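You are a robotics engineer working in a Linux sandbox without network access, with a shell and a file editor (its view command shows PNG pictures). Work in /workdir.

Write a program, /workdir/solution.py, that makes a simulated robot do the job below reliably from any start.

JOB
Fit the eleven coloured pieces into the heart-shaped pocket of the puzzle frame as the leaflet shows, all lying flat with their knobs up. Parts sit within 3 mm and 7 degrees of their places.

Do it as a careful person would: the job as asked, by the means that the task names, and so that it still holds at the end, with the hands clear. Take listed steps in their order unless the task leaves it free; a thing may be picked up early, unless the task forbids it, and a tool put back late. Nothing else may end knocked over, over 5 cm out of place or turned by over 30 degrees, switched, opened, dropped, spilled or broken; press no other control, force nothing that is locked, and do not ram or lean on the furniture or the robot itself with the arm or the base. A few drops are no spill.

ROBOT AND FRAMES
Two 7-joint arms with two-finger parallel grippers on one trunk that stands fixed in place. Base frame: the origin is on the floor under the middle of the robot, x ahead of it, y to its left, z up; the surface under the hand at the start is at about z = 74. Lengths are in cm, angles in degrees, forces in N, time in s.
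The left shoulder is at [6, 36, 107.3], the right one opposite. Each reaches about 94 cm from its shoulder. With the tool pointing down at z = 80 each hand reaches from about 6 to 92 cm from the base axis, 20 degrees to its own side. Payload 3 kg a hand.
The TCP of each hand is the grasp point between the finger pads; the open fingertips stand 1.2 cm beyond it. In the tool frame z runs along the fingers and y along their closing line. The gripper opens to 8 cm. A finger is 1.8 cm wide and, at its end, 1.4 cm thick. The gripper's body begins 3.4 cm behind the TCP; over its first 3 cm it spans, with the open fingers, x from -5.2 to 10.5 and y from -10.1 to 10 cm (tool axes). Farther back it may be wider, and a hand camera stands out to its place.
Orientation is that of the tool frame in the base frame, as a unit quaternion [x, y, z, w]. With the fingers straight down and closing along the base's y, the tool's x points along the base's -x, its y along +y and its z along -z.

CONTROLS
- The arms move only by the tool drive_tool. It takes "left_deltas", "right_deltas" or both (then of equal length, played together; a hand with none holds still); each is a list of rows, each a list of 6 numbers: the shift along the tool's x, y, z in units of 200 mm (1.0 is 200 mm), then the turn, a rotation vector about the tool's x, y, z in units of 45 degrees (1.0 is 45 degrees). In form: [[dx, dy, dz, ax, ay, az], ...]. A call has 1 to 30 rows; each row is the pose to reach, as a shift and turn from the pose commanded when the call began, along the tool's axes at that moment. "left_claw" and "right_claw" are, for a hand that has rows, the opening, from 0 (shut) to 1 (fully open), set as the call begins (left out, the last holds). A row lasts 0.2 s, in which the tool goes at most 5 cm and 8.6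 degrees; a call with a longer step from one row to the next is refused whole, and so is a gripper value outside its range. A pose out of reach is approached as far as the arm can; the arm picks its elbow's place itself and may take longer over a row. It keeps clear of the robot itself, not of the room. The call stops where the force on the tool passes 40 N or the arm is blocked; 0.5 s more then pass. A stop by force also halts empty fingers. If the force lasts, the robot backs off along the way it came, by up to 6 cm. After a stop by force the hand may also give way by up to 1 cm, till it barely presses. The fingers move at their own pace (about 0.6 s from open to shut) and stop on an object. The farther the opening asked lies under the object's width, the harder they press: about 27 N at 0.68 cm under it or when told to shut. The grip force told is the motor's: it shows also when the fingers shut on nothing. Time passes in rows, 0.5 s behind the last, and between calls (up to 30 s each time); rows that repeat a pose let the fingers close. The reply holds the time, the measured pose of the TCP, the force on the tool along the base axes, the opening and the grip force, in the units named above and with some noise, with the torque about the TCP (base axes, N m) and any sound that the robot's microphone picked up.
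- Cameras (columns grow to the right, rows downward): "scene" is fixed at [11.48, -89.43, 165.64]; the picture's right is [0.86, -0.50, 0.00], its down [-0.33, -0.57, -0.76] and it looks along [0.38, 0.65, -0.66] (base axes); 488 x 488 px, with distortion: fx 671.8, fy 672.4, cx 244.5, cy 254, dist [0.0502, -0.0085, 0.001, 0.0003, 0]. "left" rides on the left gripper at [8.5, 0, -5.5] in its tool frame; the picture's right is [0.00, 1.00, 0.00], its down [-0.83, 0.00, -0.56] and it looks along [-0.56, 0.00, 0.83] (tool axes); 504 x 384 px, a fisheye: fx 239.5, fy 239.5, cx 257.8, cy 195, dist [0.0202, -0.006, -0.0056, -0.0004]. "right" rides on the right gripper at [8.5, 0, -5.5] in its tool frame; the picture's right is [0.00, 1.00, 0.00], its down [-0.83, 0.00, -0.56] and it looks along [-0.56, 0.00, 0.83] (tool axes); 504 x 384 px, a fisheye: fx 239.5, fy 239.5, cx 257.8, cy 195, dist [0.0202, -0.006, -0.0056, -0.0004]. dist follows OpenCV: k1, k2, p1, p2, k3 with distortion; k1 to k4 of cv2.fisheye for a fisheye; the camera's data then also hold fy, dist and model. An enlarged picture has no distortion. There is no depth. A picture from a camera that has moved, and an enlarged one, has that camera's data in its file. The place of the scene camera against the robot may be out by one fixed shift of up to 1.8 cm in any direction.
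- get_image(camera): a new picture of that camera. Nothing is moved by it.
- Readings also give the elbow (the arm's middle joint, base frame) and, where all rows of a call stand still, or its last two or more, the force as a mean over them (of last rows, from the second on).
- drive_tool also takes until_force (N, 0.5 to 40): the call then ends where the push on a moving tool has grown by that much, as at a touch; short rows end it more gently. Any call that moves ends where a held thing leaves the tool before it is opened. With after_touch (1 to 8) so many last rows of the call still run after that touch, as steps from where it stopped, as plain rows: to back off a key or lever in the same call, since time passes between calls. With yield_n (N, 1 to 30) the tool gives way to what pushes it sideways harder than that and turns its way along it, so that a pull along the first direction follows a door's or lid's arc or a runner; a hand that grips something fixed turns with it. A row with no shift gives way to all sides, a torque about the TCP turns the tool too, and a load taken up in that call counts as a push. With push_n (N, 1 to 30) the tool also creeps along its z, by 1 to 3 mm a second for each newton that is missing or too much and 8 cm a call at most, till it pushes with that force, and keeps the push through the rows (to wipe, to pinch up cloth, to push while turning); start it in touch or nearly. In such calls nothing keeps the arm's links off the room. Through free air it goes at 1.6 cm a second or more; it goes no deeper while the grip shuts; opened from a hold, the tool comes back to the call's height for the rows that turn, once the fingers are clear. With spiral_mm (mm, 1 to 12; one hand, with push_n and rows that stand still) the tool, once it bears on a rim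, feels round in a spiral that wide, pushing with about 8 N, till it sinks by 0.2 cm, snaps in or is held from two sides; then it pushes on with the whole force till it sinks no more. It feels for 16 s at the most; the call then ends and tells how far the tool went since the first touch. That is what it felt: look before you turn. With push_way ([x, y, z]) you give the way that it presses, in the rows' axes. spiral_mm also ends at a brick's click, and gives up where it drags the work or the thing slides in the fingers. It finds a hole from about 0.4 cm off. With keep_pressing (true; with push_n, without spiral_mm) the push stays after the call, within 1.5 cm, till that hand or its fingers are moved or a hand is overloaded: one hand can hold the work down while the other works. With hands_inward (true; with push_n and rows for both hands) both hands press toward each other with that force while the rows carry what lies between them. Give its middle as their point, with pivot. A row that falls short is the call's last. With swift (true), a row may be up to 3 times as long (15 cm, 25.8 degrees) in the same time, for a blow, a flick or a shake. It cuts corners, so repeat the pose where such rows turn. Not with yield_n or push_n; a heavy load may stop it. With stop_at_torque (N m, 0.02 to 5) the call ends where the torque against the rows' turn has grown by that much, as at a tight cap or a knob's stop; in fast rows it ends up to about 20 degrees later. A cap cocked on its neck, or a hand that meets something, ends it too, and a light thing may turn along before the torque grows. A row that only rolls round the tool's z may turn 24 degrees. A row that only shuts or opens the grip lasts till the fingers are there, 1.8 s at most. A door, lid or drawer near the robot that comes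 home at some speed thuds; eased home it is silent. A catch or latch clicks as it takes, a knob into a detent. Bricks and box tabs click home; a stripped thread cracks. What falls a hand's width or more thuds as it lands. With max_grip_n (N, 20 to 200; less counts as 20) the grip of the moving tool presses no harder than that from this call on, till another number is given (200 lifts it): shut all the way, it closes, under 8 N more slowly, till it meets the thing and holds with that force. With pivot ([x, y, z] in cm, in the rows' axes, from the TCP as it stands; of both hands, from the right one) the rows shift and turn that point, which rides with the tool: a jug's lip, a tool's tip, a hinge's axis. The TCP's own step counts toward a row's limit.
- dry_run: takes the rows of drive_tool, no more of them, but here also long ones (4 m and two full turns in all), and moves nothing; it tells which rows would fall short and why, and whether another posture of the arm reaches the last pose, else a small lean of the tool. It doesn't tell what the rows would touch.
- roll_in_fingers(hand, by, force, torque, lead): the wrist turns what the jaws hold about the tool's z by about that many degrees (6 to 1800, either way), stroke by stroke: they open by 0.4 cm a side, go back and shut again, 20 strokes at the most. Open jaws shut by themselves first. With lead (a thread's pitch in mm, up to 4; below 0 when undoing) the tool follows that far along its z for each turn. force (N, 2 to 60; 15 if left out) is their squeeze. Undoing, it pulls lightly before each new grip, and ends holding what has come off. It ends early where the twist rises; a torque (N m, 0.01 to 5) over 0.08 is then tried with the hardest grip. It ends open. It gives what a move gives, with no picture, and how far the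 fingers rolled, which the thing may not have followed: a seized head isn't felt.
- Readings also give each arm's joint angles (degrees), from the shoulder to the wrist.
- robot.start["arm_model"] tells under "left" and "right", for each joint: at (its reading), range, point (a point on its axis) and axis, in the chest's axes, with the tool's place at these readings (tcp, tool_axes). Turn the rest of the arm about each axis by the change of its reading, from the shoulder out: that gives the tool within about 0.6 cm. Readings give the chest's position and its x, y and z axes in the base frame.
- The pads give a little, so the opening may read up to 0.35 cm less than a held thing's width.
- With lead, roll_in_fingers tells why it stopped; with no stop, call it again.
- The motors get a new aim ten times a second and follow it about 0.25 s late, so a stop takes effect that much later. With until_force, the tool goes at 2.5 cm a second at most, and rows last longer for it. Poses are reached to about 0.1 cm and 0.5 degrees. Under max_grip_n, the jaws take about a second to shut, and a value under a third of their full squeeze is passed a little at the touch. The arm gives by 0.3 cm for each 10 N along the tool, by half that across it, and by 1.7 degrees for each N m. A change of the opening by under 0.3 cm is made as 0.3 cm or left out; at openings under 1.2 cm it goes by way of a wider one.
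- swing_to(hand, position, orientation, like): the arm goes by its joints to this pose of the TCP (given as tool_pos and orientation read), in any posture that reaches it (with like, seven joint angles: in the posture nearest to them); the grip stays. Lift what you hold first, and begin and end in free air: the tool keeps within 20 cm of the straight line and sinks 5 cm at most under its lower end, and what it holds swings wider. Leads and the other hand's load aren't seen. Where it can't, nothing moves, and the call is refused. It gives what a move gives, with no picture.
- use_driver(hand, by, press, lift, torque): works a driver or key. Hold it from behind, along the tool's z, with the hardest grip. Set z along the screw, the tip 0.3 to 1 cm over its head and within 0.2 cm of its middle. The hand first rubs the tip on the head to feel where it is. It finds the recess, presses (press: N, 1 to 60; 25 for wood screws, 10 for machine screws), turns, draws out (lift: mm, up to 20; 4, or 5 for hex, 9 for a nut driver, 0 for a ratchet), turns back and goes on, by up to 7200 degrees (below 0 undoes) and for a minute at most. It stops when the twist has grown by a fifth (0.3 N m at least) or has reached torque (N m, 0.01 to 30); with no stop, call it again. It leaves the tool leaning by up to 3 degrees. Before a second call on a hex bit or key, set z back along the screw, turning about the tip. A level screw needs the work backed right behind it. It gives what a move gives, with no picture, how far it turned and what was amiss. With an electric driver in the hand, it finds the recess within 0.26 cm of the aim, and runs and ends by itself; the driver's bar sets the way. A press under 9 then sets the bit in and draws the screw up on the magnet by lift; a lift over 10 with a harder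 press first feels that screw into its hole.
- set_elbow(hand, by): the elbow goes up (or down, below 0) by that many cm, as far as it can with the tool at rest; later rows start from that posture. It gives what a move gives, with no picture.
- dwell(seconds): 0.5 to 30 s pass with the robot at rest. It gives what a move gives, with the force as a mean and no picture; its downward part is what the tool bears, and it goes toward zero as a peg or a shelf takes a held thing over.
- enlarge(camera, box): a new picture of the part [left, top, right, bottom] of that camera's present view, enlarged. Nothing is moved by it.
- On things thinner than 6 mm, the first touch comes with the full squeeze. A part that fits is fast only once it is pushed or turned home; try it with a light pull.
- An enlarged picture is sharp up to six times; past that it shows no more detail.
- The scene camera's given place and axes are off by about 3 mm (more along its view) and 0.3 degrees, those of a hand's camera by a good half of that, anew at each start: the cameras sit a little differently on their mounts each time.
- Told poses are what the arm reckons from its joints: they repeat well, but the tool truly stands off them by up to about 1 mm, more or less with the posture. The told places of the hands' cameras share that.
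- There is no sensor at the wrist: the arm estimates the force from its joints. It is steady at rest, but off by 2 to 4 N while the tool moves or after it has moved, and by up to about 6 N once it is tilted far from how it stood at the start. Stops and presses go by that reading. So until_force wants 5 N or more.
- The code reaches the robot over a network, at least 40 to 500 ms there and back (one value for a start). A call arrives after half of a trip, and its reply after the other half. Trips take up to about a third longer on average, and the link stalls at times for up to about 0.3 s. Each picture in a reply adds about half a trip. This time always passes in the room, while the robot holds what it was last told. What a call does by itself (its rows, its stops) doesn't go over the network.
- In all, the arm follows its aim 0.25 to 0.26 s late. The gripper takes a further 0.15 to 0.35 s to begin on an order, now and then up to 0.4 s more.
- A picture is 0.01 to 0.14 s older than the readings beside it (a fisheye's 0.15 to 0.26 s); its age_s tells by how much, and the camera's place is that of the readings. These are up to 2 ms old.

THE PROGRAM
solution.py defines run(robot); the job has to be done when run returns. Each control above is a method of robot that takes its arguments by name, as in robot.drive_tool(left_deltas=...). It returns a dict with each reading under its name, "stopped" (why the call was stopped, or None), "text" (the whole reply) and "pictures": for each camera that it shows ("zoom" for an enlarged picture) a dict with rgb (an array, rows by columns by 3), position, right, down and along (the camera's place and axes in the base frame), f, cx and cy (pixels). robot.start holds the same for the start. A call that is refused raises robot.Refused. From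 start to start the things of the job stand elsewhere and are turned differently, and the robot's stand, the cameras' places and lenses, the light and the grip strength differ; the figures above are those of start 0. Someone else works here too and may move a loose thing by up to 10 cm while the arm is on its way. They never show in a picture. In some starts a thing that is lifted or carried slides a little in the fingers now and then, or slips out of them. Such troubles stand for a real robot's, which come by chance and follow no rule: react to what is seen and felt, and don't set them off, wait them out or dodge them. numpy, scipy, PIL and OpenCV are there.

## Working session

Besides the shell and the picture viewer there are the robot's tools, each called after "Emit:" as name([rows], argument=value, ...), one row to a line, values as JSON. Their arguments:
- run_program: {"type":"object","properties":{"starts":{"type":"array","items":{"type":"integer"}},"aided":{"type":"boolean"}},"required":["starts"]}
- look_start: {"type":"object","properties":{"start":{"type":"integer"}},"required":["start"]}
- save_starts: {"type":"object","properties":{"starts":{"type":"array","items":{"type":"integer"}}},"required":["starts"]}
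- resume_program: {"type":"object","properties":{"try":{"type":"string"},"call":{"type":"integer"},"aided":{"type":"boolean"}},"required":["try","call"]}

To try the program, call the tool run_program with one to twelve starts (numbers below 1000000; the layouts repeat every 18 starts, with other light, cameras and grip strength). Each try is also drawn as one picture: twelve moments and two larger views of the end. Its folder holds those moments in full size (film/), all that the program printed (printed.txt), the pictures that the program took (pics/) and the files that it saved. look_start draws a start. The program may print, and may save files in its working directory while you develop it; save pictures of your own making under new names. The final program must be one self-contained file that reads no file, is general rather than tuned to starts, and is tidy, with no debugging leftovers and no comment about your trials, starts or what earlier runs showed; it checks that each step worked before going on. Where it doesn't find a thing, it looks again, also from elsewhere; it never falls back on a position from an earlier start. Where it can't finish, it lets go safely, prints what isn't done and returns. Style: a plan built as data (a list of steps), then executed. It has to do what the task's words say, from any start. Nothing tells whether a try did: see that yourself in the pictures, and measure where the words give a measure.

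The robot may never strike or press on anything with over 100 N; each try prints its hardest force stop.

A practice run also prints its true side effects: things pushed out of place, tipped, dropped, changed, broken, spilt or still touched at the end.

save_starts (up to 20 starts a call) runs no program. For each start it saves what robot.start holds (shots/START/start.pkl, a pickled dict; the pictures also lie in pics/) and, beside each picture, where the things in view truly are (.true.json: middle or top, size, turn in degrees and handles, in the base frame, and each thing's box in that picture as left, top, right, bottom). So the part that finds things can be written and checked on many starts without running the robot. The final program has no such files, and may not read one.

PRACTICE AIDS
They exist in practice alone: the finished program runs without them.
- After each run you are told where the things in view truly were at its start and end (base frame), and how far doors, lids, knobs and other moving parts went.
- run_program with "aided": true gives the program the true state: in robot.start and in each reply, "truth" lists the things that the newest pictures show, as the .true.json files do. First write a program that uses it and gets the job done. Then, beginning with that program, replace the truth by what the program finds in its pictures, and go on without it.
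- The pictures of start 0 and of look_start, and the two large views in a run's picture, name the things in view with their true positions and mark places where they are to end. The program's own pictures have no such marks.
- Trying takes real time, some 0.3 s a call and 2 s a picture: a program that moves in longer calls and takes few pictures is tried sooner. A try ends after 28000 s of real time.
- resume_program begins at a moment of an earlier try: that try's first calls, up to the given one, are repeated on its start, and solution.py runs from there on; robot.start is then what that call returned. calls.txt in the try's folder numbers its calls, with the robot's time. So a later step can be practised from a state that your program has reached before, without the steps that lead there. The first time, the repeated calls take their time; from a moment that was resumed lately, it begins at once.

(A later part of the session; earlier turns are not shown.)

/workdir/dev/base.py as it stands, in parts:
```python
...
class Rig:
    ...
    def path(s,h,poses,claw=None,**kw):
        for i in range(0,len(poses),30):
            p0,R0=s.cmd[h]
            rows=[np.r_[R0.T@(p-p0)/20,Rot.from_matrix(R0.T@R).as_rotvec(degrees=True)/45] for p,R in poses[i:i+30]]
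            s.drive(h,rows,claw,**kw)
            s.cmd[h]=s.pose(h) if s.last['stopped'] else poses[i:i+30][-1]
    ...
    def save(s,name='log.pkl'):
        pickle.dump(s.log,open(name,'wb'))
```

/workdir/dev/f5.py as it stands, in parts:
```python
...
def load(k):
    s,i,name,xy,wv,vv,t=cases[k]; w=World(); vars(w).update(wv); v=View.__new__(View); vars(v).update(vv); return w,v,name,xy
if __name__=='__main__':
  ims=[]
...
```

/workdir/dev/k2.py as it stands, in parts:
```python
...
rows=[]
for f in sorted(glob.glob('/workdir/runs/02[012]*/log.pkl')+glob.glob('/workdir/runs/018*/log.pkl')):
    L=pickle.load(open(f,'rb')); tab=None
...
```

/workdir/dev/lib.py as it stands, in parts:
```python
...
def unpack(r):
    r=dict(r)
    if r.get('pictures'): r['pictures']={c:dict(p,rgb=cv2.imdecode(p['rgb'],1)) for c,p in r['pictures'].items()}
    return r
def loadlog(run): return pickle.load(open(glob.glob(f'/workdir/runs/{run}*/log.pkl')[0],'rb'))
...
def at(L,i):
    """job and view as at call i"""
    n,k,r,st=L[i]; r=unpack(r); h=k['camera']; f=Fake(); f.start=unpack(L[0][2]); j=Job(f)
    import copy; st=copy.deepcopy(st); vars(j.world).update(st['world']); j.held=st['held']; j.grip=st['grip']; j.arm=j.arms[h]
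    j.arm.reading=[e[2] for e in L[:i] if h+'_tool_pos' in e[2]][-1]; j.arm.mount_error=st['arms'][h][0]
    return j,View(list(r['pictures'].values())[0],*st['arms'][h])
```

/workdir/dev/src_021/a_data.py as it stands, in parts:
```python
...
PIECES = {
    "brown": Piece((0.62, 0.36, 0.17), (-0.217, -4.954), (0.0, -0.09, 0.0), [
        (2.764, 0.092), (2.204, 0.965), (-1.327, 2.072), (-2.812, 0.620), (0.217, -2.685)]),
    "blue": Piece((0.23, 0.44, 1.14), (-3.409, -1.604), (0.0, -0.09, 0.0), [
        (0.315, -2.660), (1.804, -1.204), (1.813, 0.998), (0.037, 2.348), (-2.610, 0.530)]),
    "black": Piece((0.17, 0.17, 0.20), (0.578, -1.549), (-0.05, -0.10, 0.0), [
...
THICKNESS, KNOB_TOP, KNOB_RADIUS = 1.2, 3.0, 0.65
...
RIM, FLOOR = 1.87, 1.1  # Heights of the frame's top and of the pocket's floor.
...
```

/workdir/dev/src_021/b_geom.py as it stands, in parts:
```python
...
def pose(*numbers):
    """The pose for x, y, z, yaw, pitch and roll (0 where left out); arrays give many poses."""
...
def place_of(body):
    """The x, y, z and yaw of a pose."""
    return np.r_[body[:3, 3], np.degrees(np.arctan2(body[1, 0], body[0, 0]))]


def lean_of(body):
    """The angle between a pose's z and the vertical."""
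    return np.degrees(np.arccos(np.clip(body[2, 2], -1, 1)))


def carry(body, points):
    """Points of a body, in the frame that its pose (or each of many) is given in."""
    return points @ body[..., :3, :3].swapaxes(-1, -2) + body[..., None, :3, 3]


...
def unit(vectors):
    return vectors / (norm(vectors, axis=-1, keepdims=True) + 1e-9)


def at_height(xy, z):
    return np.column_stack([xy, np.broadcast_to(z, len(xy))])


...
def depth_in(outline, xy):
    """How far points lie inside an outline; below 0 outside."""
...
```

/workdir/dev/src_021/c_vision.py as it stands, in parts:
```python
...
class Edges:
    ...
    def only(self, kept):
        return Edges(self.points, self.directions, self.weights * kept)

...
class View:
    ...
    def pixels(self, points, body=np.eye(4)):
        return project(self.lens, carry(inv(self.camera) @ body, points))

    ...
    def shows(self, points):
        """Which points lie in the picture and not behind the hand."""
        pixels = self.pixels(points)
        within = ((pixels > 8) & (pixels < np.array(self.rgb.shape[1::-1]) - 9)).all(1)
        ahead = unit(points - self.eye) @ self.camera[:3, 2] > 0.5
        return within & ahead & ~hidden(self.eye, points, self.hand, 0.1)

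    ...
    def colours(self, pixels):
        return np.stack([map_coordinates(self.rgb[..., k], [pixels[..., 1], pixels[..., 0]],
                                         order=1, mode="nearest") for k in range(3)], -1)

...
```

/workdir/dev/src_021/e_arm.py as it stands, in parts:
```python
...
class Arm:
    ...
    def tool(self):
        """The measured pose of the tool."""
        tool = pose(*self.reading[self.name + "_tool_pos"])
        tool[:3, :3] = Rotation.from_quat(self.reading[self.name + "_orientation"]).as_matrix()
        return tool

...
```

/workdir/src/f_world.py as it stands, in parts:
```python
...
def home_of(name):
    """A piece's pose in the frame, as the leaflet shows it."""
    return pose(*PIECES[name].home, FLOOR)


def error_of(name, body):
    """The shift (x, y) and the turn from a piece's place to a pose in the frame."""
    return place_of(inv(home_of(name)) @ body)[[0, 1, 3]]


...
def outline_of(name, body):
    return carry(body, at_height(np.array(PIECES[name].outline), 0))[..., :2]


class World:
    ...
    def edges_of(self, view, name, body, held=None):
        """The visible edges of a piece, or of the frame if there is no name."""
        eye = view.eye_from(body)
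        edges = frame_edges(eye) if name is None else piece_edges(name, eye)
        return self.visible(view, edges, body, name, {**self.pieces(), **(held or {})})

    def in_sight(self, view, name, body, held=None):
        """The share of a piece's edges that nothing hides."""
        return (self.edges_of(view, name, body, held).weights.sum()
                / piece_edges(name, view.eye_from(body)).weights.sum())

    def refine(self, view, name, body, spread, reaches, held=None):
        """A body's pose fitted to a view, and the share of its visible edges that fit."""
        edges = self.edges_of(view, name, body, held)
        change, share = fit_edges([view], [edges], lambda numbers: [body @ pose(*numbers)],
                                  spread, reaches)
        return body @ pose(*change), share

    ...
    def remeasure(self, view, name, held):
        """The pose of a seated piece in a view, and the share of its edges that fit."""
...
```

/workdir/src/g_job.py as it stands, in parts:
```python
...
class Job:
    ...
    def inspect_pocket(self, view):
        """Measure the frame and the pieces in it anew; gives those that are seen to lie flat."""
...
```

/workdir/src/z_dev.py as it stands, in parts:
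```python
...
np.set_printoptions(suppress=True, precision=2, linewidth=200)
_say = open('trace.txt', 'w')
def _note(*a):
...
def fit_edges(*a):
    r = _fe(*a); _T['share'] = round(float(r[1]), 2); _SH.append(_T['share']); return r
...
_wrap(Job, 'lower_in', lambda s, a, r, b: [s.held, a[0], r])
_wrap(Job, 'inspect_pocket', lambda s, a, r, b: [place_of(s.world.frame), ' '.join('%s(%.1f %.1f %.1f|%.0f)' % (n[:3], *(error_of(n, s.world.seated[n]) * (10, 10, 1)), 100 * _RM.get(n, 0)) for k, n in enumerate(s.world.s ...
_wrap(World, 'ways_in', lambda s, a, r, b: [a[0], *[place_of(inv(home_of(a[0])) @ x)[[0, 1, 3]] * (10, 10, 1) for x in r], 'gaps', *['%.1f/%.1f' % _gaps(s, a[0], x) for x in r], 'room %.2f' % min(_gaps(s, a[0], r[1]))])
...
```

View /workdir/dev/t.png

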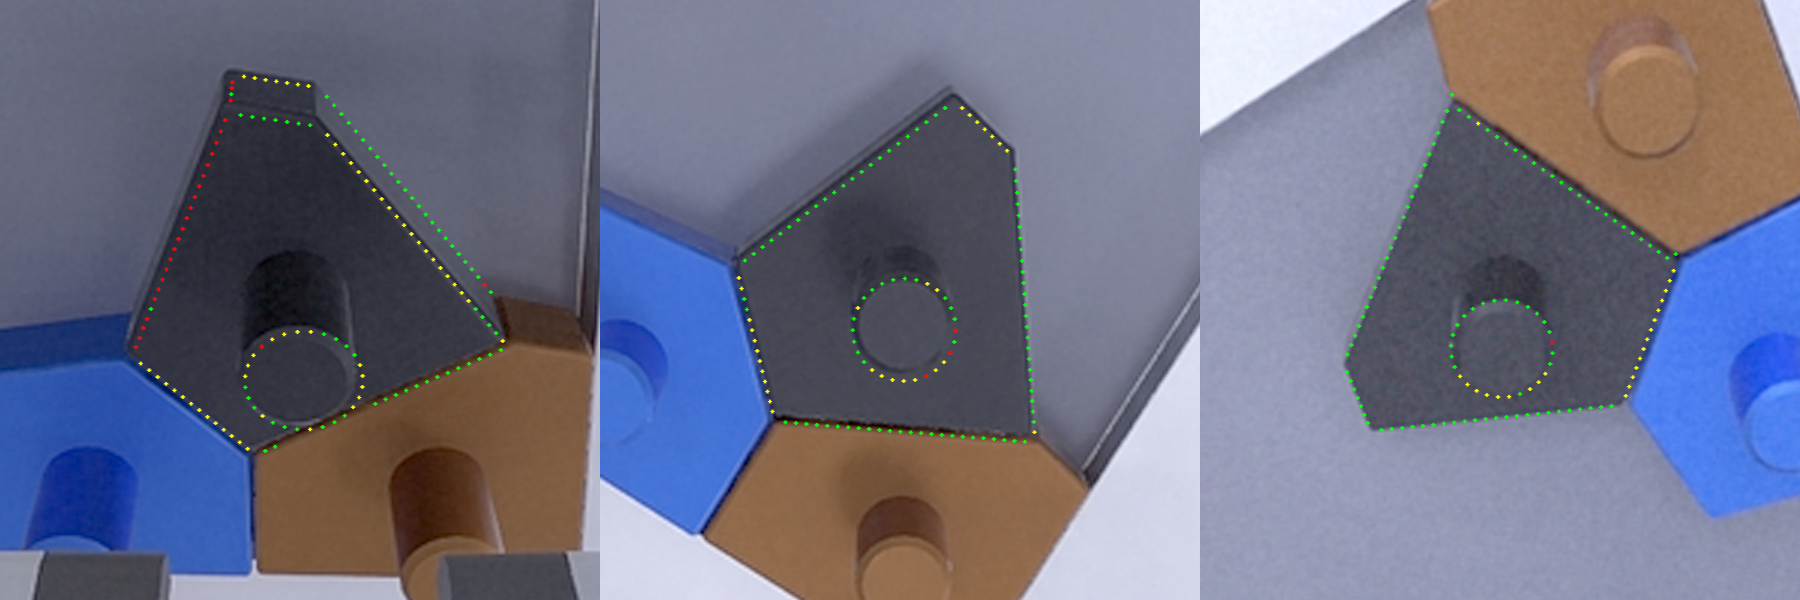

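```bash
cd /workdir/dev; cat > k4.py <<'E'
# image: seated piece. model: the piece caught on an edge (one side 0.77 or 1.2 up). How well does the wrong model fit?
from lib import *
rng=np.random.default_rng(0); rows=[]
for f in sorted(glob.glob('/workdir/runs/021*/log.pkl'))[:8]+sorted(glob.glob('/workdir/runs/029*/log.pkl')):
    L=pickle.load(open(f,'rb'))
    idx=[i for i,e in enumerate(L) if e[0]=='enlarge'][-2:]
    for i in idx:
        j,v=at(L,i); w=j.world
        w.frame,sh=w.refine(v,None,w.frame,(0.2,0.2,0.03,1),(8,5,3,2,2),{})
        for n in list(w.seated):
            b,s=w.remeasure(v,n,{}); keep=w.seated[n].copy(); good=inv(w.frame)@b; bad=[]
            for _ in range(3):
                a=rng.uniform(0,360); o=outline_of(n,pose(0,0,0,-a))[:,0]; tilt=np.degrees(np.arcsin(0.77/np.ptp(o)))
                T=pose(0,0,0,a)@pose(o.max(),0,0,0,tilt)@pose(-o.max())@pose(0,0,0,-a)
                assert T[2,3]>0
                w.seated[n]=good@T; bad.append(w.remeasure(v,n,{})[1])
            w.seated[n]=keep; rows.append((list(PIECES).index(n),s,*bad))
rows=np.array(rows)
for k,n in enumerate(PIECES):
    r=rows[rows[:,0]==k]; print('%-7s'%n,'true',np.percentile(r[:,1],[0,10,50]).round(2),'wrong',np.percentile(r[:,2:],[10,50,90,100]).round(2),'wrong>.6: %.2f'%(r[:,2:]>.6).mean())
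E
time python3 k4.py
```

```text
brown   true [0.76 0.82 0.91] wrong [0.52 0.66 0.81 0.92] wrong>.6: 0.65
blue    true [0.72 0.76 0.9 ] wrong [0.52 0.65 0.77 0.91] wrong>.6: 0.70
black   true [0.78 0.84 0.92] wrong [0.76 0.85 0.94 0.96] wrong>.6: 1.00
pink    true [0.92 0.94 0.98] wrong [0.48 0.71 0.86 0.91] wrong>.6: 0.77
orange  true [0.7  0.81 0.92] wrong [0.55 0.65 0.77 0.85] wrong>.6: 0.72
white   true [0.81 0.91 0.98] wrong [0.53 0.66 0.77 0.84] wrong>.6: 0.80
green   true [0.78 0.81 0.87] wrong [0.5  0.7  0.78 0.84] wrong>.6: 0.80
purple  true [0.75 0.81 0.88] wrong [0.56 0.71 0.8  0.92] wrong>.6: 0.82
teal    true [0.68 0.81 0.87] wrong [0.47 0.61 0.79 0.91] wrong>.6: 0.60
yellow  true [0.85 0.92 0.97] wrong [0.55 0.7  0.8  0.89] wrong>.6: 0.78
red     true [0.52 0.69 0.89] wrong [0.56 0.69 0.84 0.9 ] wrong>.6: 0.78
real	0m24.806s
user	0m24.760s
sys	0m0.196s
```

```bash
cd /workdir/dev; cat > k5.py <<'E'
from lib import *
import os
fn='k5_cases.pkl'
if not os.path.exists(fn):
    cases=[]
    for f in sorted(glob.glob('/workdir/runs/02[019]*/log.pkl')+glob.glob('/workdir/runs/018*/log.pkl')):
        L=pickle.load(open(f,'rb'))
        # pairs of review views: two enlarges in a row, nothing held, with dry_run+drive between
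        en=[i for i,e in enumerate(L) if e[0]=='enlarge']
        tr=open(f.replace('log.pkl','trace.txt')).read().split('\n')
        ip=[(k,int(l.split()[1][1:])) for k,l in enumerate(tr) if ' inspect_pocket ' in l]
        pairs=[(a[1],b[1]) for a,b in zip(ip,ip[1:]) if b[0]==a[0]+1 and not L[a[1]][3]['held'] and not L[b[1]][3]['held'] and any(e[0]=='dry_run' for e in L[a[1]-5:a[1]])]
        for a,b in pairs: cases.append((f.split('/')[3],[L[0]]+[e if e[0]!='enlarge' or i in (a,b) else (e[0],e[1],{},None) for i,e in enumerate(L[:b+1])][1:],a,b))
    pickle.dump(cases,open(fn,'wb'))
cases=pickle.load(open(fn,'rb')); print(len(cases))
def sights_of(L,a,b):
    j,v=at(L,a); w=j.world; S=[]
    for i in (a,b):
        v=at(L,i)[1]; j.inspect_pocket(v); S.append((v,w.frame))
    return w,S
def joint(w,S,n,body,spread=(0.2,0.2,0.3,2,5,5),reaches=(12,8,5,3,2)):
    edges=[w.edges_of(v,n,fr@body) for v,fr in S]
    ch,sh=fit_edges([v for v,_ in S],edges,lambda q:[fr@body@pose(*q) for _,fr in S],spread,reaches)
    return body@pose(*ch),sh
def on_edge(n,rng,h=.77):
    a=rng.uniform(0,360); o=outline_of(n,pose(0,0,0,-a))[:,0]; tilt=np.degrees(np.arcsin(h/np.ptp(o)))
    return pose(0,0,0,a)@pose(o.max(),0,0,0,tilt)@pose(-o.max())@pose(0,0,0,-a)
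if __name__=='__main__':
    rng=np.random.default_rng(0); rows=[]
    for nm,L,a,b in cases:
        w,S=sights_of(L,a,b); ang=np.degrees(np.arccos(unit(S[0][0].eye-w.frame[:3,3])@unit(S[1][0].eye-w.frame[:3,3])))
        for n in w.seated:
            good=w.seated[n]; B,sh=joint(w,S,n,good)
            wrong=good@on_edge(n,rng); C,sh2=joint(w,S,n,wrong); d=inv(wrong)@C
            rows.append((list(PIECES).index(n),B[2,3]-FLOOR,lean_of(B),sh,-d[2,3],lean_of(d),sh2,ang,*error_of(n,B),*error_of(n,good)))
    rows=np.array(rows); np.save('k5.npy',rows); print('angle',np.percentile(rows[:,7],[0,10,50,90]))
    for k,n in enumerate(PIECES):
        r=rows[rows[:,0]==k]; P=lambda c,q:np.percentile(r[:,c],q).round(2)
        print('%-7s'%n,len(r),'z',P(1,[0,50,95,100]),'lean',P(2,[50,95,100]),'share',P(3,[0,10]),'| wrong z',P(4,[0,10,50]),'lean',P(5,[0,10,50]))
E
time python3 k5.py
```

```text
64
angle [ 4.952 26.593 33.249 38.432]
brown   64 z [-0.09 -0.01  0.06  0.14] lean [0.55 2.65 2.97] share [0.67 0.82] | wrong z [-0.11  0.28  0.4 ] lean [2.92 6.88 9.32]
blue    60 z [-0.08  0.01  0.09  0.14] lean [1.78 3.12 3.63] share [0.74 0.83] | wrong z [-0.01  0.27  0.37] lean [4.71 7.75 9.5 ]
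black   53 z [-0.09  0.23  0.55  0.92] lean [1.79 4.06 5.63] share [0.58 0.67] | wrong z [-0.31 -0.01  0.12] lean [0.56 3.18 7.48]
pink    51 z [-0.06  0.    0.04  0.05] lean [0.37 1.57 2.65] share [0.81 0.89] | wrong z [-0.08  0.21  0.39] lean [2.98 7.88 9.59]
orange  51 z [-0.07  0.01  0.04  0.07] lean [0.64 2.7  3.12] share [0.72 0.84] | wrong z [0.11 0.3  0.37] lean [4.5  6.91 8.47]
white   47 z [-0.08  0.    0.03  0.03] lean [0.94 2.44 2.58] share [0.85 0.91] | wrong z [0.06 0.36 0.38] lean [3.22 7.84 8.57]
green   46 z [-0.24  0.05  0.16  0.19] lean [1.45 3.23 4.47] share [0.72 0.77] | wrong z [0.11 0.2  0.31] lean [2.85 6.36 8.49]
purple  44 z [-0.21 -0.02  0.04  0.06] lean [1.12 2.28 2.57] share [0.74 0.85] | wrong z [-0.2   0.35  0.4 ] lean [1.76 5.36 7.69]
teal    38 z [-0.03  0.04  0.09  0.11] lean [1.68 2.58 2.67] share [0.78 0.83] | wrong z [0.26 0.31 0.36] lean [3.91 6.69 8.71]
yellow  34 z [-0.11 -0.    0.03  0.04] lean [0.46 1.53 2.86] share [0.93 0.94] | wrong z [0.23 0.33 0.37] lean [1.86 6.84 8.34]
red     34 z [-0.05  0.05  0.17  0.19] lean [1.1 3.2 3.6] share [0.69 0.78] | wrong z [0.19 0.22 0.32] lean [3.57 6.61 8.63]
real	1m6.590s
user	1m5.582s
sys	0m1.053s
```

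```bash
cd /workdir/dev; cat > k6.py <<'E'
from k5 import *
rng=np.random.default_rng(0); rows=[]; gaps=[]
for nm,L,a,b in cases:
    w,S=sights_of(L,a,b)
    def rise(n,B,ref=np.eye(4)): return carry(B,at_height(np.array(PIECES[n].outline),0))[:,2].max()
    for n in w.seated:
        good=w.seated[n]; B,sh=joint(w,S,n,good); out=[]
        for _ in range(2):
            wrong=good@on_edge(n,rng,1.2 if n in('black','white') else .77); C,sh2=joint(w,S,n,wrong); d=inv(C)@wrong; out+=[rise(n,d),lean_of(d),sh2]
        rows.append((list(PIECES).index(n),rise(n,B)-FLOOR,lean_of(B),sh,*out))
    rest=[n for n in PIECES if n not in w.seated]
    for n in rest[:2]:
        w.seated[n]=home_of(n); s=[]
        for v,fr in S: w.frame=fr; s.append(w.remeasure(v,n,{})[1])
        B,sh=joint(w,S,n,home_of(n)); del w.seated[n]
        gaps.append((n,len(rest),*np.round([*s,sh,rise(n,B)-FLOOR,B[2,3]-FLOOR,lean_of(B)],2)))
rows=np.array(rows); np.save('k6.npy',rows)
for k,n in enumerate(PIECES):
    r=rows[rows[:,0]==k]; P=lambda c,q:np.percentile(r[:,c],q).round(2)
    print('%-7s'%n,len(r),'rise',P(1,[50,95,100]),'lean',P(2,[100]),'share',P(3,[0]),'| wrong rise',P([4,7],[0,5,10,50]),'lean',P([5,8],[0,10,50]),'share',P([6,9],[0,10,50]))
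for g in sorted(gaps,key=lambda g:-max(g[2:4]))[:25]: print(*g)
E
time python3 k6.py
```

```text
64
brown   64 rise [0.01 0.15 0.22] lean [2.97] share [0.67] | wrong rise [0.42 0.59 0.63 0.77] lean [2.53 6.82 9.15] share [0.5  0.77 0.88]
blue    60 rise [0.07 0.18 0.24] lean [3.63] share [0.74] | wrong rise [0.14 0.61 0.65 0.73] lean [5.68 7.48 9.74] share [0.57 0.76 0.84]
black   53 rise [0.3  0.66 1.06] lean [5.63] share [0.58] | wrong rise [0.04 0.26 0.29 0.61] lean [0.8  3.14 8.4 ] share [0.48 0.61 0.69]
pink    51 rise [0.01 0.07 0.13] lean [2.65] share [0.81] | wrong rise [-0.28  0.29  0.4   0.76] lean [1.36 7.54 9.47] share [0.55 0.66 0.87]
orange  51 rise [0.04 0.11 0.15] lean [3.12] share [0.72] | wrong rise [0.21 0.67 0.69 0.75] lean [1.98 7.3  8.42] share [0.56 0.75 0.85]
white   47 rise [0.04 0.08 0.09] lean [2.58] share [0.85] | wrong rise [0.28 0.39 0.44 1.08] lean [ 1.62  3.92 12.21] share [0.48 0.57 0.79]
green   46 rise [0.11 0.27 0.34] lean [4.47] share [0.72] | wrong rise [0.38 0.47 0.5  0.7 ] lean [4.03 6.03 8.48] share [0.59 0.71 0.83]
purple  44 rise [0.01 0.09 0.13] lean [2.57] share [0.74] | wrong rise [0.16 0.54 0.62 0.77] lean [2.26 5.19 7.78] share [0.59 0.69 0.88]
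teal    38 rise [0.07 0.18 0.23] lean [2.67] share [0.78] | wrong rise [0.08 0.51 0.58 0.72] lean [1.88 6.19 9.13] share [0.52 0.68 0.85]
yellow  34 rise [0.02 0.08 0.12] lean [2.86] share [0.93] | wrong rise [0.36 0.7  0.72 0.77] lean [3.19 7.06 8.45] share [0.82 0.87 0.93]
red     34 rise [0.12 0.3  0.31] lean [3.6] share [0.69] | wrong rise [0.23 0.46 0.55 0.69] lean [3.96 6.86 8.71] share [0.6  0.74 0.82]
yellow 2 0.83 0.73 0.69 -0.18 -0.34 4.0
yellow 3 0.59 0.82 0.77 0.07 -0.07 2.41
yellow 3 0.8 0.63 0.59 -0.02 -0.23 4.43
purple 4 0.8 0.64 0.71 -0.24 -0.32 2.09
yellow 2 0.68 0.79 0.72 -0.19 -0.44 4.24
red 2 0.76 0.7 0.64 -0.3 -0.57 6.93
yellow 2 0.75 0.6 0.61 0.26 -0.16 9.85
yellow 3 0.74 0.58 0.64 -0.39 -0.56 4.77
yellow 3 0.73 0.51 0.72 -0.4 -0.58 4.28
teal 4 0.72 0.63 0.65 -0.23 -0.33 3.06
yellow 3 0.72 0.65 0.63 -0.1 -0.3 4.63
yellow 3 0.71 0.67 0.58 -0.24 -0.44 5.09
yellow 2 0.71 0.59 0.68 -0.03 -0.34 5.8
pink 9 0.58 0.7 0.66 -0.23 -0.25 1.16
green 6 0.45 0.7 0.6 0.89 0.45 8.9
pink 8 0.69 0.6 0.59 -0.0 -0.29 5.73
teal 4 0.67 0.63 0.69 -0.11 -0.29 5.18
red 2 0.61 0.65 0.66 0.66 0.29 8.15
red 2 0.65 0.44 0.5 -0.06 -0.19 3.61
purple 4 0.64 0.6 0.6 -0.26 -0.31 1.09
teal 3 0.57 0.63 0.56 -0.21 -0.34 3.08
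green 6 0.33 0.63 0.51 0.32 -0.03 7.28
teal 3 0.62 0.6 0.62 -0.38 -0.41 0.82
pink 8 0.62 0.54 0.58 -0.19 -0.28 2.33
red 2 0.61 0.51 0.67 0.08 -0.17 6.25
real	1m23.577s
user	1m23.561s
sys	0m0.138s
```

```bash
cd /workdir/dev; cat > k7.py <<'E'
from k5 import *
def shade(w,v,n,body):
    pts=carry(body,at_height(np.array(PIECES[n].outline)*0.65,THICKNESS)); pts=np.vstack([pts,(pts+np.roll(pts,1,0))/2])
    pts=pts[v.shows(pts)]
    return np.median(v.colours(v.pixels(pts)),axis=0) if len(pts)>3 else None
R=[]
for nm,L,a,b in cases:
    w,S=sights_of(L,a,b); rest=[n for n in PIECES if n not in w.seated]
    for (v,fr),i in zip(S,(a,b)):
        h=L[i][1]['camera']; ph=[e for e in L if e[0]=='get_image' and e[1]['camera']==h][0]
        rgb=unpack(ph[2])['pictures'][h]['rgb']; H,W=rgb.shape[:2]; base=np.median(rgb[H//6:H//2,W//4:3*W//4],axis=(0,1))
        R.append((nm,base,{n:shade(w,v,n,fr@w.seated[n]) for n in w.seated},{n:shade(w,v,n,fr@home_of(n)) for n in rest}))
pickle.dump(R,open('k7.pkl','wb'))
for n in PIECES:
    t=np.array([s[n]/b for _,b,s,g in R if s.get(n) is not None]); print('%-7s'%n,len(t),PIECES[n].colour,np.percentile(t,[0,50,100],axis=0).round(2).tolist())
t=np.array([x/b for _,b,s,g in R for x in g.values() if x is not None]); print('floor',len(t),np.percentile(t,[0,5,50,95,100],axis=0).round(2).tolist())
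E
time python3 k7.py; cat ../src/d_survey.py
```

```text
64
brown   128 (0.62, 0.36, 0.17) [[0.66, 0.38, 0.17], [0.85, 0.5, 0.25], [1.25, 0.75, 0.42]]
blue    120 (0.23, 0.44, 1.14) [[0.16, 0.42, 1.12], [0.24, 0.56, 1.38], [0.42, 0.89, 2.03]]
black   106 (0.17, 0.17, 0.2) [[0.19, 0.18, 0.21], [0.26, 0.27, 0.3], [0.4, 0.41, 0.45]]
pink    102 (1.34, 0.72, 0.79) [[1.45, 0.8, 0.9], [1.91, 1.07, 1.2], [2.56, 1.55, 1.65]]
orange  102 (1.48, 0.6, 0.13) [[1.24, 0.53, 0.08], [1.64, 0.7, 0.13], [2.62, 1.37, 0.45]]
white   94 (1.58, 1.57, 1.5) [[1.35, 1.33, 1.31], [1.79, 1.76, 1.7], [2.45, 2.43, 2.26]]
green   92 (0.38, 0.93, 0.27) [[0.37, 0.89, 0.26], [0.5, 1.2, 0.35], [0.75, 1.72, 0.53]]
purple  88 (0.65, 0.29, 0.88) [[0.64, 0.27, 0.86], [0.93, 0.39, 1.22], [1.36, 0.64, 1.69]]
teal    76 (0.11, 1.0, 0.9) [[0.06, 0.8, 0.76], [0.12, 1.1, 1.03], [0.37, 1.88, 1.71]]
yellow  68 (1.41, 1.09, 0.34) [[1.27, 1.02, 0.31], [1.68, 1.36, 0.41], [2.31, 2.01, 0.79]]
red     68 (1.16, 0.2, 0.18) [[0.99, 0.17, 0.16], [1.34, 0.25, 0.22], [1.95, 0.44, 0.39]]
floor 364 [[0.45, 0.44, 0.51], [0.53, 0.55, 0.62], [0.72, 0.73, 0.82], [0.87, 0.88, 0.98], [1.01, 1.04, 1.14]]


# --------------------------------------------------------------------- The table from above

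CELL = 0.25
MAP_X, MAP_Y = np.arange(24, 112, CELL), np.arange(-72, 72, CELL)


def table_map(views, z, screens=()):
    """The level z from above, in multiples of the table's colour (1 where no view shows it)."""
    points = at_height(grid(MAP_X, MAP_Y), z)
    shades, nearest = np.ones(points.shape, np.float32), np.full(len(points), np.inf)
    for view in views:
        seen = view.shows(points) & ~hidden(view.eye, points, screens, 0.5)
        distance = np.where(seen, norm(points - view.eye, axis=1), np.inf)
        colours = view.colours(view.pixels(points))
        colours /= np.median(colours[distance <= np.percentile(distance[seen], 60)], axis=0)
        shades[distance < nearest] = colours[distance < nearest]
        nearest = np.minimum(nearest, distance)
    return shades.reshape(len(MAP_X), len(MAP_Y), 3)


def best_match(feature, pattern, radius, yaws):
    """Score, x, y and yaw at which a pattern fits a map of values from 0 to 1 best.

    pattern(xy) gives the points that should read 1 and those that should read 0.
    """
    span = np.arange(-radius, radius + CELL / 2, CELL)
    padded = np.pad(feature.astype(np.float32), len(span) // 2)
    high, low = pattern(grid(span, span))
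    upright = (high / high.sum() - low / low.sum()).reshape(len(span), -1).astype(np.float32)
    found = []
    for yaw in yaws:
        turn = cv2.getRotationMatrix2D((len(span) // 2,) * 2, float(yaw), 1)
        template = cv2.warpAffine(upright, turn, upright.shape)
        _, score, _, (j, i) = cv2.minMaxLoc(cv2.matchTemplate(padded, template, cv2.TM_CCORR))
        found.append((score, MAP_X[i], MAP_Y[j], yaw))
    return max(found)


def spot_frame(views, table):
    """The frame's rough pose, by its pale top round the pocket; None if it doesn't show."""
    def pattern(xy):
        border, pocket = depth_in(BORDER, xy), depth_in(HEART, xy)
        return (border > 0) & (pocket < 0), (np.abs(border + 1) < 1) | (np.abs(pocket - 1.5) < 1.5)

    pale = ((table_map(views, table + RIM).min(2) - 1.05) / 0.25).clip(0, 1)
    score, x, y, yaw = best_match(pale, pattern, 17, range(-180, 180, 3))
    return pose(x, y, table, yaw) if score > 0.45 else None


def spot_leaflet(views, table):
    """The leaflet's pose, by the warm white along its foot; None if it doesn't show."""
    def pattern(xy):
        x, y = xy[:, 0], np.abs(xy[:, 1]) - LEAFLET_WIDTH / 2
        foot = (x > 0) & (x < 1.5)
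        return foot & (y < 0), (x > -1.5) & (x < 0) & (y < 0) | foot & (y > 0) & (y < 4)

    shades = table_map(views, table)
    warmth = shades[..., 0] / (shades[..., 2] + 1e-3)
    paper = ((warmth - 1.02) / 0.1).clip(0, 1) * (shades[..., 2] > 0.6)
    score, x, y, yaw = best_match(paper, pattern, 26, range(-30, 31))
    return pose(x, y, table, yaw) if score > 0.3 else None


def patches_in(mask, doubts, width):
    """Doubt, x and y of the piece-sized patches that are left when narrower parts are cut off."""
    mask = cv2.morphologyEx(mask, cv2.MORPH_OPEN, np.ones((width, width)))
    count, labels, stats, middles = cv2.connectedComponentsWithStats(mask)
    lengths, areas = stats[:, 2:4].max(1) * CELL, stats[:, 4] * CELL ** 2
    return [(np.median(doubts[labels == label]) + (np.log(areas[label] / 17) / 0.4) ** 2,
             *(middles[label, ::-1] * CELL + (MAP_X[0], MAP_Y[0])))
            for label in range(1, count) if areas[label] > 4 and lengths[label] < 11]


def spot_pieces(views, table, screens, sides):
    """For each piece the middles of the patches of its colour, the likeliest first."""
    shades = table_map(views, table + THICKNESS, screens)
    sheen = cv2.medianBlur((100 * shades).clip(0, 255).astype(np.uint8), 41) / 100
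    changes = (colour_change(shades, colour)
               for colour in [piece.colour for piece in PIECES.values()] + [(1, 1, 1), sheen])
    doubts = np.array([change.var(2) / 0.01 + change.mean(2) ** 2 / 0.06 for change in changes])
    spots = {name: [] for name in PIECES}
    for name, doubt in zip(PIECES, doubts):
        mask = (doubt <= doubts.min(0).clip(None, 12)).astype(np.uint8)
        mask = cv2.morphologyEx(mask, cv2.MORPH_CLOSE, np.ones((3, 3)))
        for _, *spot in sorted(patches_in(mask, doubt, 3) + patches_in(mask, doubt + 4, 7)):
            if sides[0] < spot[1] < sides[1] and all(norm(spot - at) > 2 for at in spots[name]):
                spots[name].append(np.array(spot))
    return spots
real	0m36.420s
user	0m36.325s
sys	0m0.129s
```

```bash
cd /workdir/dev; sed -n 78,140p ../runs/029_start104/trace.txt | cut -c1-200; cat j6.py | head -40
```

```text
 313.1 #166 inspect_grip black change [ 0.32  0.33 -0.22 -0.79] lean 1.8 share 0.74 SLIP
 313.1 #167 inspect_pocket [ 69.42 -11.97  74.09 -77.04] bro(-0.4 0.0 -0.0|81) blu(-0.5 -0.3 0.0|95)
 313.1 #167 ways_in black [0.6 0.8 0. ] [0.6 0.8 0. ] [-0.4 -0.6  0. ] gaps 11.4/1.7 11.4/1.7 11.2/0.0 room 1.68
 316.2 #168 steer h 1.90 [ 0.1  -0.66  0.26 -0.23] [1.5, 2.3, -0.6]
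 316.2 #169 inspect_grip black change [-0.   -0.01  0.   -0.09] lean 0.0 share 0.95 
 317.6 #170 steer h 1.60 [ 0.01 -0.55 -0.13  0.15] [1.3, 2.4, 0.6]
 319.0 #171 steer h 1.35 [-0.19 -0.55 -0.53  0.15] [1.2, 2.5, 1.2]
 320.3 #172 steer h 1.35 [ 0.21 -0.05 -0.63  0.15] [1.1, 3.1, 0.3]
 321.7 #173 steer h 1.10 [ 0.21  0.25 -0.43  0.15] [0.9, 2.9, 0.7]
 323.0 #174 steer h 0.90 [ 0.41  0.15 -0.03  0.15] [0.8, 2.8, 1.1]
 324.4 #175 steer h 0.90 [ 0.41  0.15 -0.03  0.15] [0.7, 2.8, 1.0]
 325.7 #176 steer h 0.60 [ 0.31  0.05 -0.33  0.15] [1.0, 2.8, 1.1]
 327.1 #177 steer h 0.35 [ 0.61  0.45 -0.43  0.15] [0.9, 2.7, 1.1]
 327.1 #178 inspect_grip black change [ 0.   -0.    0.    0.08] lean 0.0 share 0.97 
 328.5 #179 steer h 0.15 [ 0.43  0.22  0.39 -0.14] [2.5, 1.2, 0.4]
 329.9 #180 steer h 0.05 [ 0.57  0.33  0.18 -0.25] [1.1, 2.6, 0.5]
 329.9 #180 lower_in black (0, 0, 0) True
 332.6 #183 inspect_pocket [ 69.43 -11.95  74.12 -77.1 ] bro(-0.1 -0.4 -0.3|95) blu(-1.0 0.5 -0.1|95) bla(-1.3 -0.6 -0.5|89)
 339.0 #186 choose_grasp pink left 0.0 [  73.62   17.45   76.96 -168.76    8.     -0.  ] [  68.2   -15.86   78.13 -227.1     8.     -0.  ]
 342.2 #188 identify pink [ 73.75  17.33  73.91 -18.9 ] share 0.71
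 350.0 #193 pick pink pink 1.22 0.88 [-0.13 -0.05  0.16] [8.9, 42.1, 7.6, 96.5, -15.0, 35.1, -143.0]
 352.8 #196 inspect_grip pink change [-0.    0.    0.   -0.19] lean 0.0 share 0.91 
 352.8 #197 inspect_pocket [ 69.44 -11.93  74.01 -77.01] bro(-0.1 -0.4 -0.3|0) blu(-1.0 0.5 -0.1|0) bla(-1.5 -0.5 -0.3|98)
 352.8 #197 ways_in pink [-0.2  1.4  0. ] [-0.2  1.4  0. ] [-0.4 -1.   0. ] gaps 1.6/1.6 1.6/1.6 0.1/0.1 room 1.60
 354.9 #198 steer h 1.90 [-0.11 -0.32  0.53 -0.2 ] [0.0, 1.6, 0.1]
 354.9 #199 inspect_grip pink change [-0.   0.   0.   0.1] lean 0.0 share 0.88 
 356.4 #200 steer h 1.60 [-0.26 -0.37 -0.46 -0.1 ] [0.1, 1.3, -0.5]
 357.7 #201 steer h 1.35 [-0.06  0.13 -0.56 -0.1 ] [0.4, 1.1, -1.5]
 359.1 #202 steer h 1.10 [ 0.04  0.03 -0.16 -0.1 ] [-1.0, 0.9, -0.4]
 360.4 #203 steer h 0.90 [ 0.14  0.03 -0.86 -0.1 ] [0.7, 0.3, 0.9]
 361.8 #204 steer h 0.90 [ 0.24  0.03 -0.76 -0.1 ] [0.7, 0.3, 0.9]
 363.1 #205 steer h 0.60 [ 0.14 -0.07 -0.46 -0.1 ] [0.9, 0.4, 1.1]
 364.5 #206 steer h 0.35 [ 0.44  0.13 -0.96 -0.1 ] [0.2, 1.5, 0.3]
 364.5 #207 inspect_grip pink change [-0.    0.    0.    0.01] lean 0.0 share 0.85 
 366.1 #208 steer h 0.15 [ 0.04  0.21  0.65 -0.04] [0.0, 1.3, -0.6]
 367.4 #209 steer h 0.05 [ 0.14  0.31  0.35 -0.04] [0.5, 0.9, 0.8]
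 367.4 #209 lower_in pink (0, 0, 0) True
 370.6 #212 inspect_pocket [ 69.32 -11.94  73.96 -77.05] bro(-0.4 -0.3 -0.5|96) blu(-1.0 0.5 -0.1|0) bla(-3.0 -0.7 -0.3|81) pin(0.6 0.4 0.1|87)
 377.1 #216 choose_grasp orange right 0.0 [ 82.11 -29.39  76.85 125.97  -0.    -0.  ] [69.73 -5.83 77.86 57.95 -0.   -0.  ]
 380.5 #218 identify orange [ 81.92 -29.32  74.14  -9.18] share 0.92
 388.4 #223 pick orange orange 1.22 0.95 [0.   0.05 0.25] [3.2, 56.5, 2.7, 67.3, -2.7, 56.3, -119.7]
 391.4 #226 inspect_grip orange change [-0.01  0.01 -0.01  0.09] lean 0.0 share 0.98 
 391.4 #227 inspect_pocket [ 69.36 -11.97  74.08 -76.96] bro(-0.3 -0.5 -0.4|95) blu(-1.4 0.5 -0.1|88) bla(-2.5 -1.0 -0.2|76) pin(0.5 -0.1 0.1|91)
 391.4 #227 ways_in orange [0.6 2.6 0. ] [0.6 2.6 0. ] [-0.4  0.4  0. ] gaps 1.3/1.2 1.3/1.2 0.2/-0.0 room 1.25
 393.8 #228 steer h 1.90 [-0.14  0.59 -0.29  0.3 ] [-0.5, 2.3, -0.8]
 393.8 #229 inspect_grip orange change [-0.    0.01 -0.01  0.03] lean 0.0 share 0.99 
 395.3 #230 steer h 1.60 [0.21 0.63 0.05 0.33] [-0.6, 2.1, -0.5]
 396.7 #231 steer h 1.35 [-0.06 -0.49  0.15 -0.18] [-0.5, 1.9, -0.5]
 398.0 #232 steer h 1.35 [-0.08 -0.57  0.15 -0.18] [-0.6, 1.9, -0.5]
 399.4 #233 steer h 1.35 [-0.08 -0.57  0.15 -0.18] [-0.6, 1.9, -0.5]
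 400.7 #234 steer h 1.35 [0.21 1.03 0.15 0.33] [-1.0, 1.5, -0.5]
 402.1 #235 steer h 1.10 [ 0.02 -0.27 -0.25 -0.18] [-0.5, 1.5, -0.5]
 403.4 #236 steer h 0.90 [-0.08 -0.47  0.45 -0.18] [-0.8, 1.0, -0.3]
 404.8 #237 steer h 0.90 [-0.08 -0.47  0.55 -0.18] [-0.8, 1.0, -0.4]
 406.1 #238 steer h 0.60 [-0.18 -0.17  0.55 -0.18] [-0.2, 0.7, -0.3]
 407.5 #239 steer h 0.35 [-0.08 -0.47  0.55 -0.18] [-0.4, 0.7, -0.5]
 407.5 #240 inspect_grip orange change [ 0.   -0.   -0.   -0.05] lean 0.0 share 0.83 
 409.0 #241 steer h 0.15 [ 0.28  0.39 -0.08 -0.23] [0.7, 0.7, -0.1]
 410.3 #242 steer h 0.05 [ 0.26  0.25 -0.38 -0.23] [0.8, 1.2, 0.0]
 410.3 #242 lower_in orange (0, 0, 0) True
 413.2 #245 inspect_pocket [ 69.4  -11.96  74.09 -76.92] bro(-0.4 -0.7 -0.5|93) blu(-1.6 0.6 -0.2|90) bla(-2.3 -1.0 -0.3|76) pin(0.5 -0.3 -0.1|86) ora(-0.6 0.6 -0.8|88)
 418.6 #248 choose_grasp white left 0.0 [61.3  33.1  76.96 -1.42  8.   -0.  ] [  70.84  -10.72   78.1  -181.92    8.     -0.  ]
 422.2 #250 identify white [ 61.22  32.83  74.   103.65] share 0.94
import re,glob,sys,numpy as np,collections
np.set_printoptions(suppress=True,precision=2,linewidth=200)
D=collections.defaultdict(list); M=collections.defaultdict(list); fails=collections.Counter(); rooms=collections.defaultdict(list)
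num=r'[-\d.]+'
for d in sorted(sum((glob.glob(f'/workdir/runs/{r}_*/trace.txt') for r in sys.argv[1:]),[])):
    T=open(d).read().splitlines(); seat=None; steers=[]
    for k,l in enumerate(T):
        if ' ways_in ' in l:
            g=re.findall(r'\[([^\]]*)\]',l); seat=np.array(g[-1].split(),float); steers=[]; room=float(l.split()[-1])
        if ' steer ' in l: steers.append((float(l.split()[4]),np.array(re.findall(r'\[([^\]]*)\]',l)[0].split(),float)))
        if ' lower_in ' in l:
            n=l.split()[3]; rooms[n].append(room)
            if l.endswith('False'): fails[n]+=1
            elif 'inspect_pocket' in T[k+1]:
                e=np.array(re.findall(r'\((\S+) (\S+) (\S+)\|',T[k+1])[-1],float); D[n].append(np.r_[e-seat,e])
                for h,m in steers: M[h].append(m)
for n in D:
    a=np.array(D[n]); print('%-7s'%n,len(a),'fails',fails[n],'off seat mean',a[:,:3].mean(0),'sd',a[:,:3].std(0),'max',np.hypot(a[:,0],a[:,1]).max().round(1),'| placed mean',a[:,3:].mean(0),'max %.1f'%np.hypot(a[:,3],a[:,4]).max(),'room med %.2f min %.2f'%(np.median(rooms[n]),min(rooms[n])))
for h in sorted(M,reverse=True): a=np.array(M[h]); print(h,len(a),'rms',np.sqrt((a**2).mean(0)),'z mean %.2f'%a[:,2].mean(),'z max %.1f'%a[:,2].max())
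```

```bash
cd /workdir/dev; python3 - <<'E'
from lib import *
L=loadlog('022_start70'); r=[e[2] for e in L if e[2].get('truth')][-1]
print(r['truth'][:3])
E
ls ../runs/021_start70; ls ../runs | tr '\n' ' '
```

```text
[{'name': 'puzzle frame', 'centre': [63.9, -10.9, 74.9], 'size': [21.2, 19.8, 1.9], 'yaw': -92.0, 'tilt': 0, 'foot_top_z': [74.0, 75.9]}, {'name': 'puzzle piece', 'centre': [69.4, -8.9, 76.6], 'size': [4.4, 5.1, 3.0], 'yaw': -92.0, 'tilt': 0, 'foot_top_z': [75.1, 78.1]}, {'name': 'puzzle piece', 'centre': [68.9, -13.6, 76.6], 'size': [4.7, 5.7, 3.0], 'yaw': -92.0, 'tilt': 0, 'foot_top_z': [75.1, 78.1]}]
calls.txt
film
film.png
log.pkl
pics
printed.txt
solution.py
trace.txt
002_start1 003_start16 004_start1 005_start1 006_start1 007_start1 008_start1 009_start23 009_start24 009_start25 009_start27 009_start28 009_start29 009_start31 009_start34 010_start6 012_start1 012_start16 012_start6 012_start7 013_start36 013_start38 013_start39 013_start40 013_start41 013_start43 013_start44 013_start45 013_start46 013_start47 013_start48 013_start49 014_start1 014_start16 014_start23 014_start24 014_start25 014_start6 015_start1 015_start16 015_start23 015_start24 016_start1 017_start1 017_start16 017_start23 017_start24 018_start24 018_start50 018_start51 018_start52 018_start53 018_start54 018_start55 018_start60 019_start28 019_start7 020_start56 020_start57 020_start58 020_start59 020_start61 020_start62 020_start63 020_start64 020_start65 020_start66 020_start67 020_start68 021_start69 021_start70 021_start71 021_start72 021_start73 021_start74 021_start75 021_start76 021_start77 021_start78 021_start80 021_start96 022_start70 022_start71 022_start74 022_start76 022_start78 022_start80 023_start81 023_start82 023_start83 023_start84 023_start85 023_start86 023_start87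 023_start88 023_start89 023_start90 023_start91 023_start92 024_start85 025_start85 026_start85 027_start89 028_start100 028_start101 028_start102 028_start103 028_start104 028_start105 028_start106 028_start107 028_start108 028_start109 028_start110 028_start111 029_start104 029_start108 
```

```bash
cd /workdir/dev; cat > k8.py <<'E'
from lib import *
import os,copy
fn='k8_cases.pkl'
if not os.path.exists(fn):
    cases=[]
    for f in sorted(glob.glob('/workdir/runs/02[019]*/log.pkl')+glob.glob('/workdir/runs/018*/log.pkl')):
        L=pickle.load(open(f,'rb')); tr=open(f.replace('log.pkl','trace.txt')).read().split('\n')
        ip=[int(l.split()[1][1:]) for l in tr if ' inspect_pocket ' in l]
        cases.append((f.split('/')[3],[L[0]]+[e if e[0] not in('enlarge','get_image') or i in ip else (e[0],e[1],{},None) for i,e in enumerate(L)][1:],ip))
    pickle.dump(cases,open(fn,'wb'))
cases=pickle.load(open(fn,'rb'))
def free_edges(w,v,n,body,held,gap=0.4):
    e=w.edges_of(v,n,body,held); pts=carry(inv(w.frame)@body,e.points)[:,:2]
    keep=np.ones(len(pts),bool)
    for o,b in w.seated.items():
        if o!=n: keep&=depth_in(outline_of(o,b),pts)<-gap
    return e.only(keep)
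if __name__=='__main__':
    out=[]
    for nm,L,ip in cases:
        rel=None
        for i in ip:
            st=L[i][3]
            if 'black' not in st['world']['seated']: rel=None; continue
            j,v=at(L,i); w=j.world; held={j.held:v.tool@j.grip} if j.held else {}
            if rel is None: rel=w.seated['black'].copy()
            w.frame,_=w.refine(v,None,w.frame,(0.2,0.2,0.03,1),(8,5,3,2,2),held)
            w.seated['black']=rel; body=w.frame@rel
            if w.in_sight(v,'black',body,held)<.35: continue
            nb=sum(o in w.seated for o in('brown','blue','pink','white','green'))
            row=[nb]
            near=w.refine(v,'black',body,(0.03,0.03,0,0.6),(4,3,2,2),held); far=w.refine(v,'black',body,(0.15,0.15,0,2),(10,6,4,2,2),held)
            b,s=far if far[1]>near[1]+.1 else near; row+=[*place_of(inv(body)@b)[[0,1,3]],s]
            e=free_edges(w,v,'black',body,held); r=[]
            for sp,re in(((0.03,0.03,0,0.6),(4,3,2,2)),((0.15,0.15,0,2),(10,6,4,2,2))):
                r.append(fit_edges([v],[e],lambda q:[body@pose(*q)],sp,re))
            c,s=r[1] if r[1][1]>r[0][1]+.1 else r[0]; row+=[*c[[0,1,3]],s,e.weights.sum()]
            out.append((nm,row))
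    pickle.dump(out,open('k8.pkl','wb'))
    R=np.array([r for _,r in out]); names=np.array([n for n,_ in out])
    for nb in (2,3,4,5):
        r=R[R[:,0]==nb]
        for tag,c in(('all ',1),('free',5)):
            print(nb,tag,len(r),'mean',(r[:,c:c+3].mean(0)*(10,10,1)).round(2),'sd',(r[:,c:c+3].std(0)*(10,10,1)).round(2),'max %.1f'%(10*np.hypot(r[:,c],r[:,c+1]).max()),'share',np.percentile(r[:,c+3],[0,2,10,50]).round(2),'weight',np.percentile(r[:,-1],[0,50]).round(0))
E
time python3 k8.py; cat ../src/b_geom.py | grep -n -A8 "def depth_in\|def gap_between"
```

```text
2 all  73 mean [-0.21 -0.35 -0.06] sd [0.41 0.46 0.19] max 1.5 share [0.51 0.62 0.68 0.86] weight [18. 52.]
2 free 73 mean [-0.14 -0.22 -0.03] sd [0.41 0.46 0.16] max 1.5 share [0.75 0.78 0.85 0.94] weight [18. 52.]
3 all  118 mean [-0.22 -0.25  0.04] sd [0.63 0.57 0.27] max 2.5 share [0.58 0.59 0.68 0.79] weight [ 3. 37.]
3 free 118 mean [-0.19 -0.14  0.05] sd [0.36 0.46 0.18] max 1.5 share [0.   0.82 0.85 0.94] weight [ 3. 37.]
4 all  54 mean [-0.23 -0.16  0.08] sd [0.49 0.57 0.34] max 2.1 share [0.53 0.55 0.62 0.75] weight [ 2. 15.]
4 free 54 mean [-0.08 -0.23 -0.02] sd [0.36 0.48 0.14] max 1.6 share [0.   0.   0.   0.85] weight [ 2. 15.]
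5 all  291 mean [-0.37 -0.03  0.06] sd [0.69 0.75 0.43] max 3.2 share [0.46 0.52 0.61 0.76] weight [ 0. 13.]
5 free 291 mean [-0.11 -0.11  0.  ] sd [0.31 0.4  0.  ] max 2.0 share [0.   0.   0.43 0.81] weight [ 0. 13.]
59:def depth_in(outline, xy):
60-    """How far points lie inside an outline; below 0 outside."""
61-    sides = np.roll(outline, -1, axis=0) - outline
62-    rays = xy[..., None, :] - outline
63-    share = np.clip((rays * sides).sum(-1) / (sides ** 2).sum(-1), 0, 1)
64-    distance = norm(rays - share[..., None] * sides, axis=-1).min(-1)
65-    bearings = np.degrees(np.arctan2(rays[..., 1], rays[..., 0]))
66-    winding = wrap(np.roll(bearings, -1, axis=-1) - bearings).sum(-1)
67-    return np.where(np.abs(winding) > 180, distance, -distance)
--
70:def gap_between(first, second):
71-    """The gap between convex outlines; below 0 where they overlap."""
72-    def beyond(own, other):
73-        normals = outward(own)
74-        nearest = (normals @ other.swapaxes(-1, -2)).min(-1)
75-        return (nearest - (normals * own).sum(-1)).max(-1)
76-    return np.maximum(beyond(first, second), beyond(second, first))
77-
78-
real	0m46.600s
user	0m44.916s
sys	0m1.725s
```

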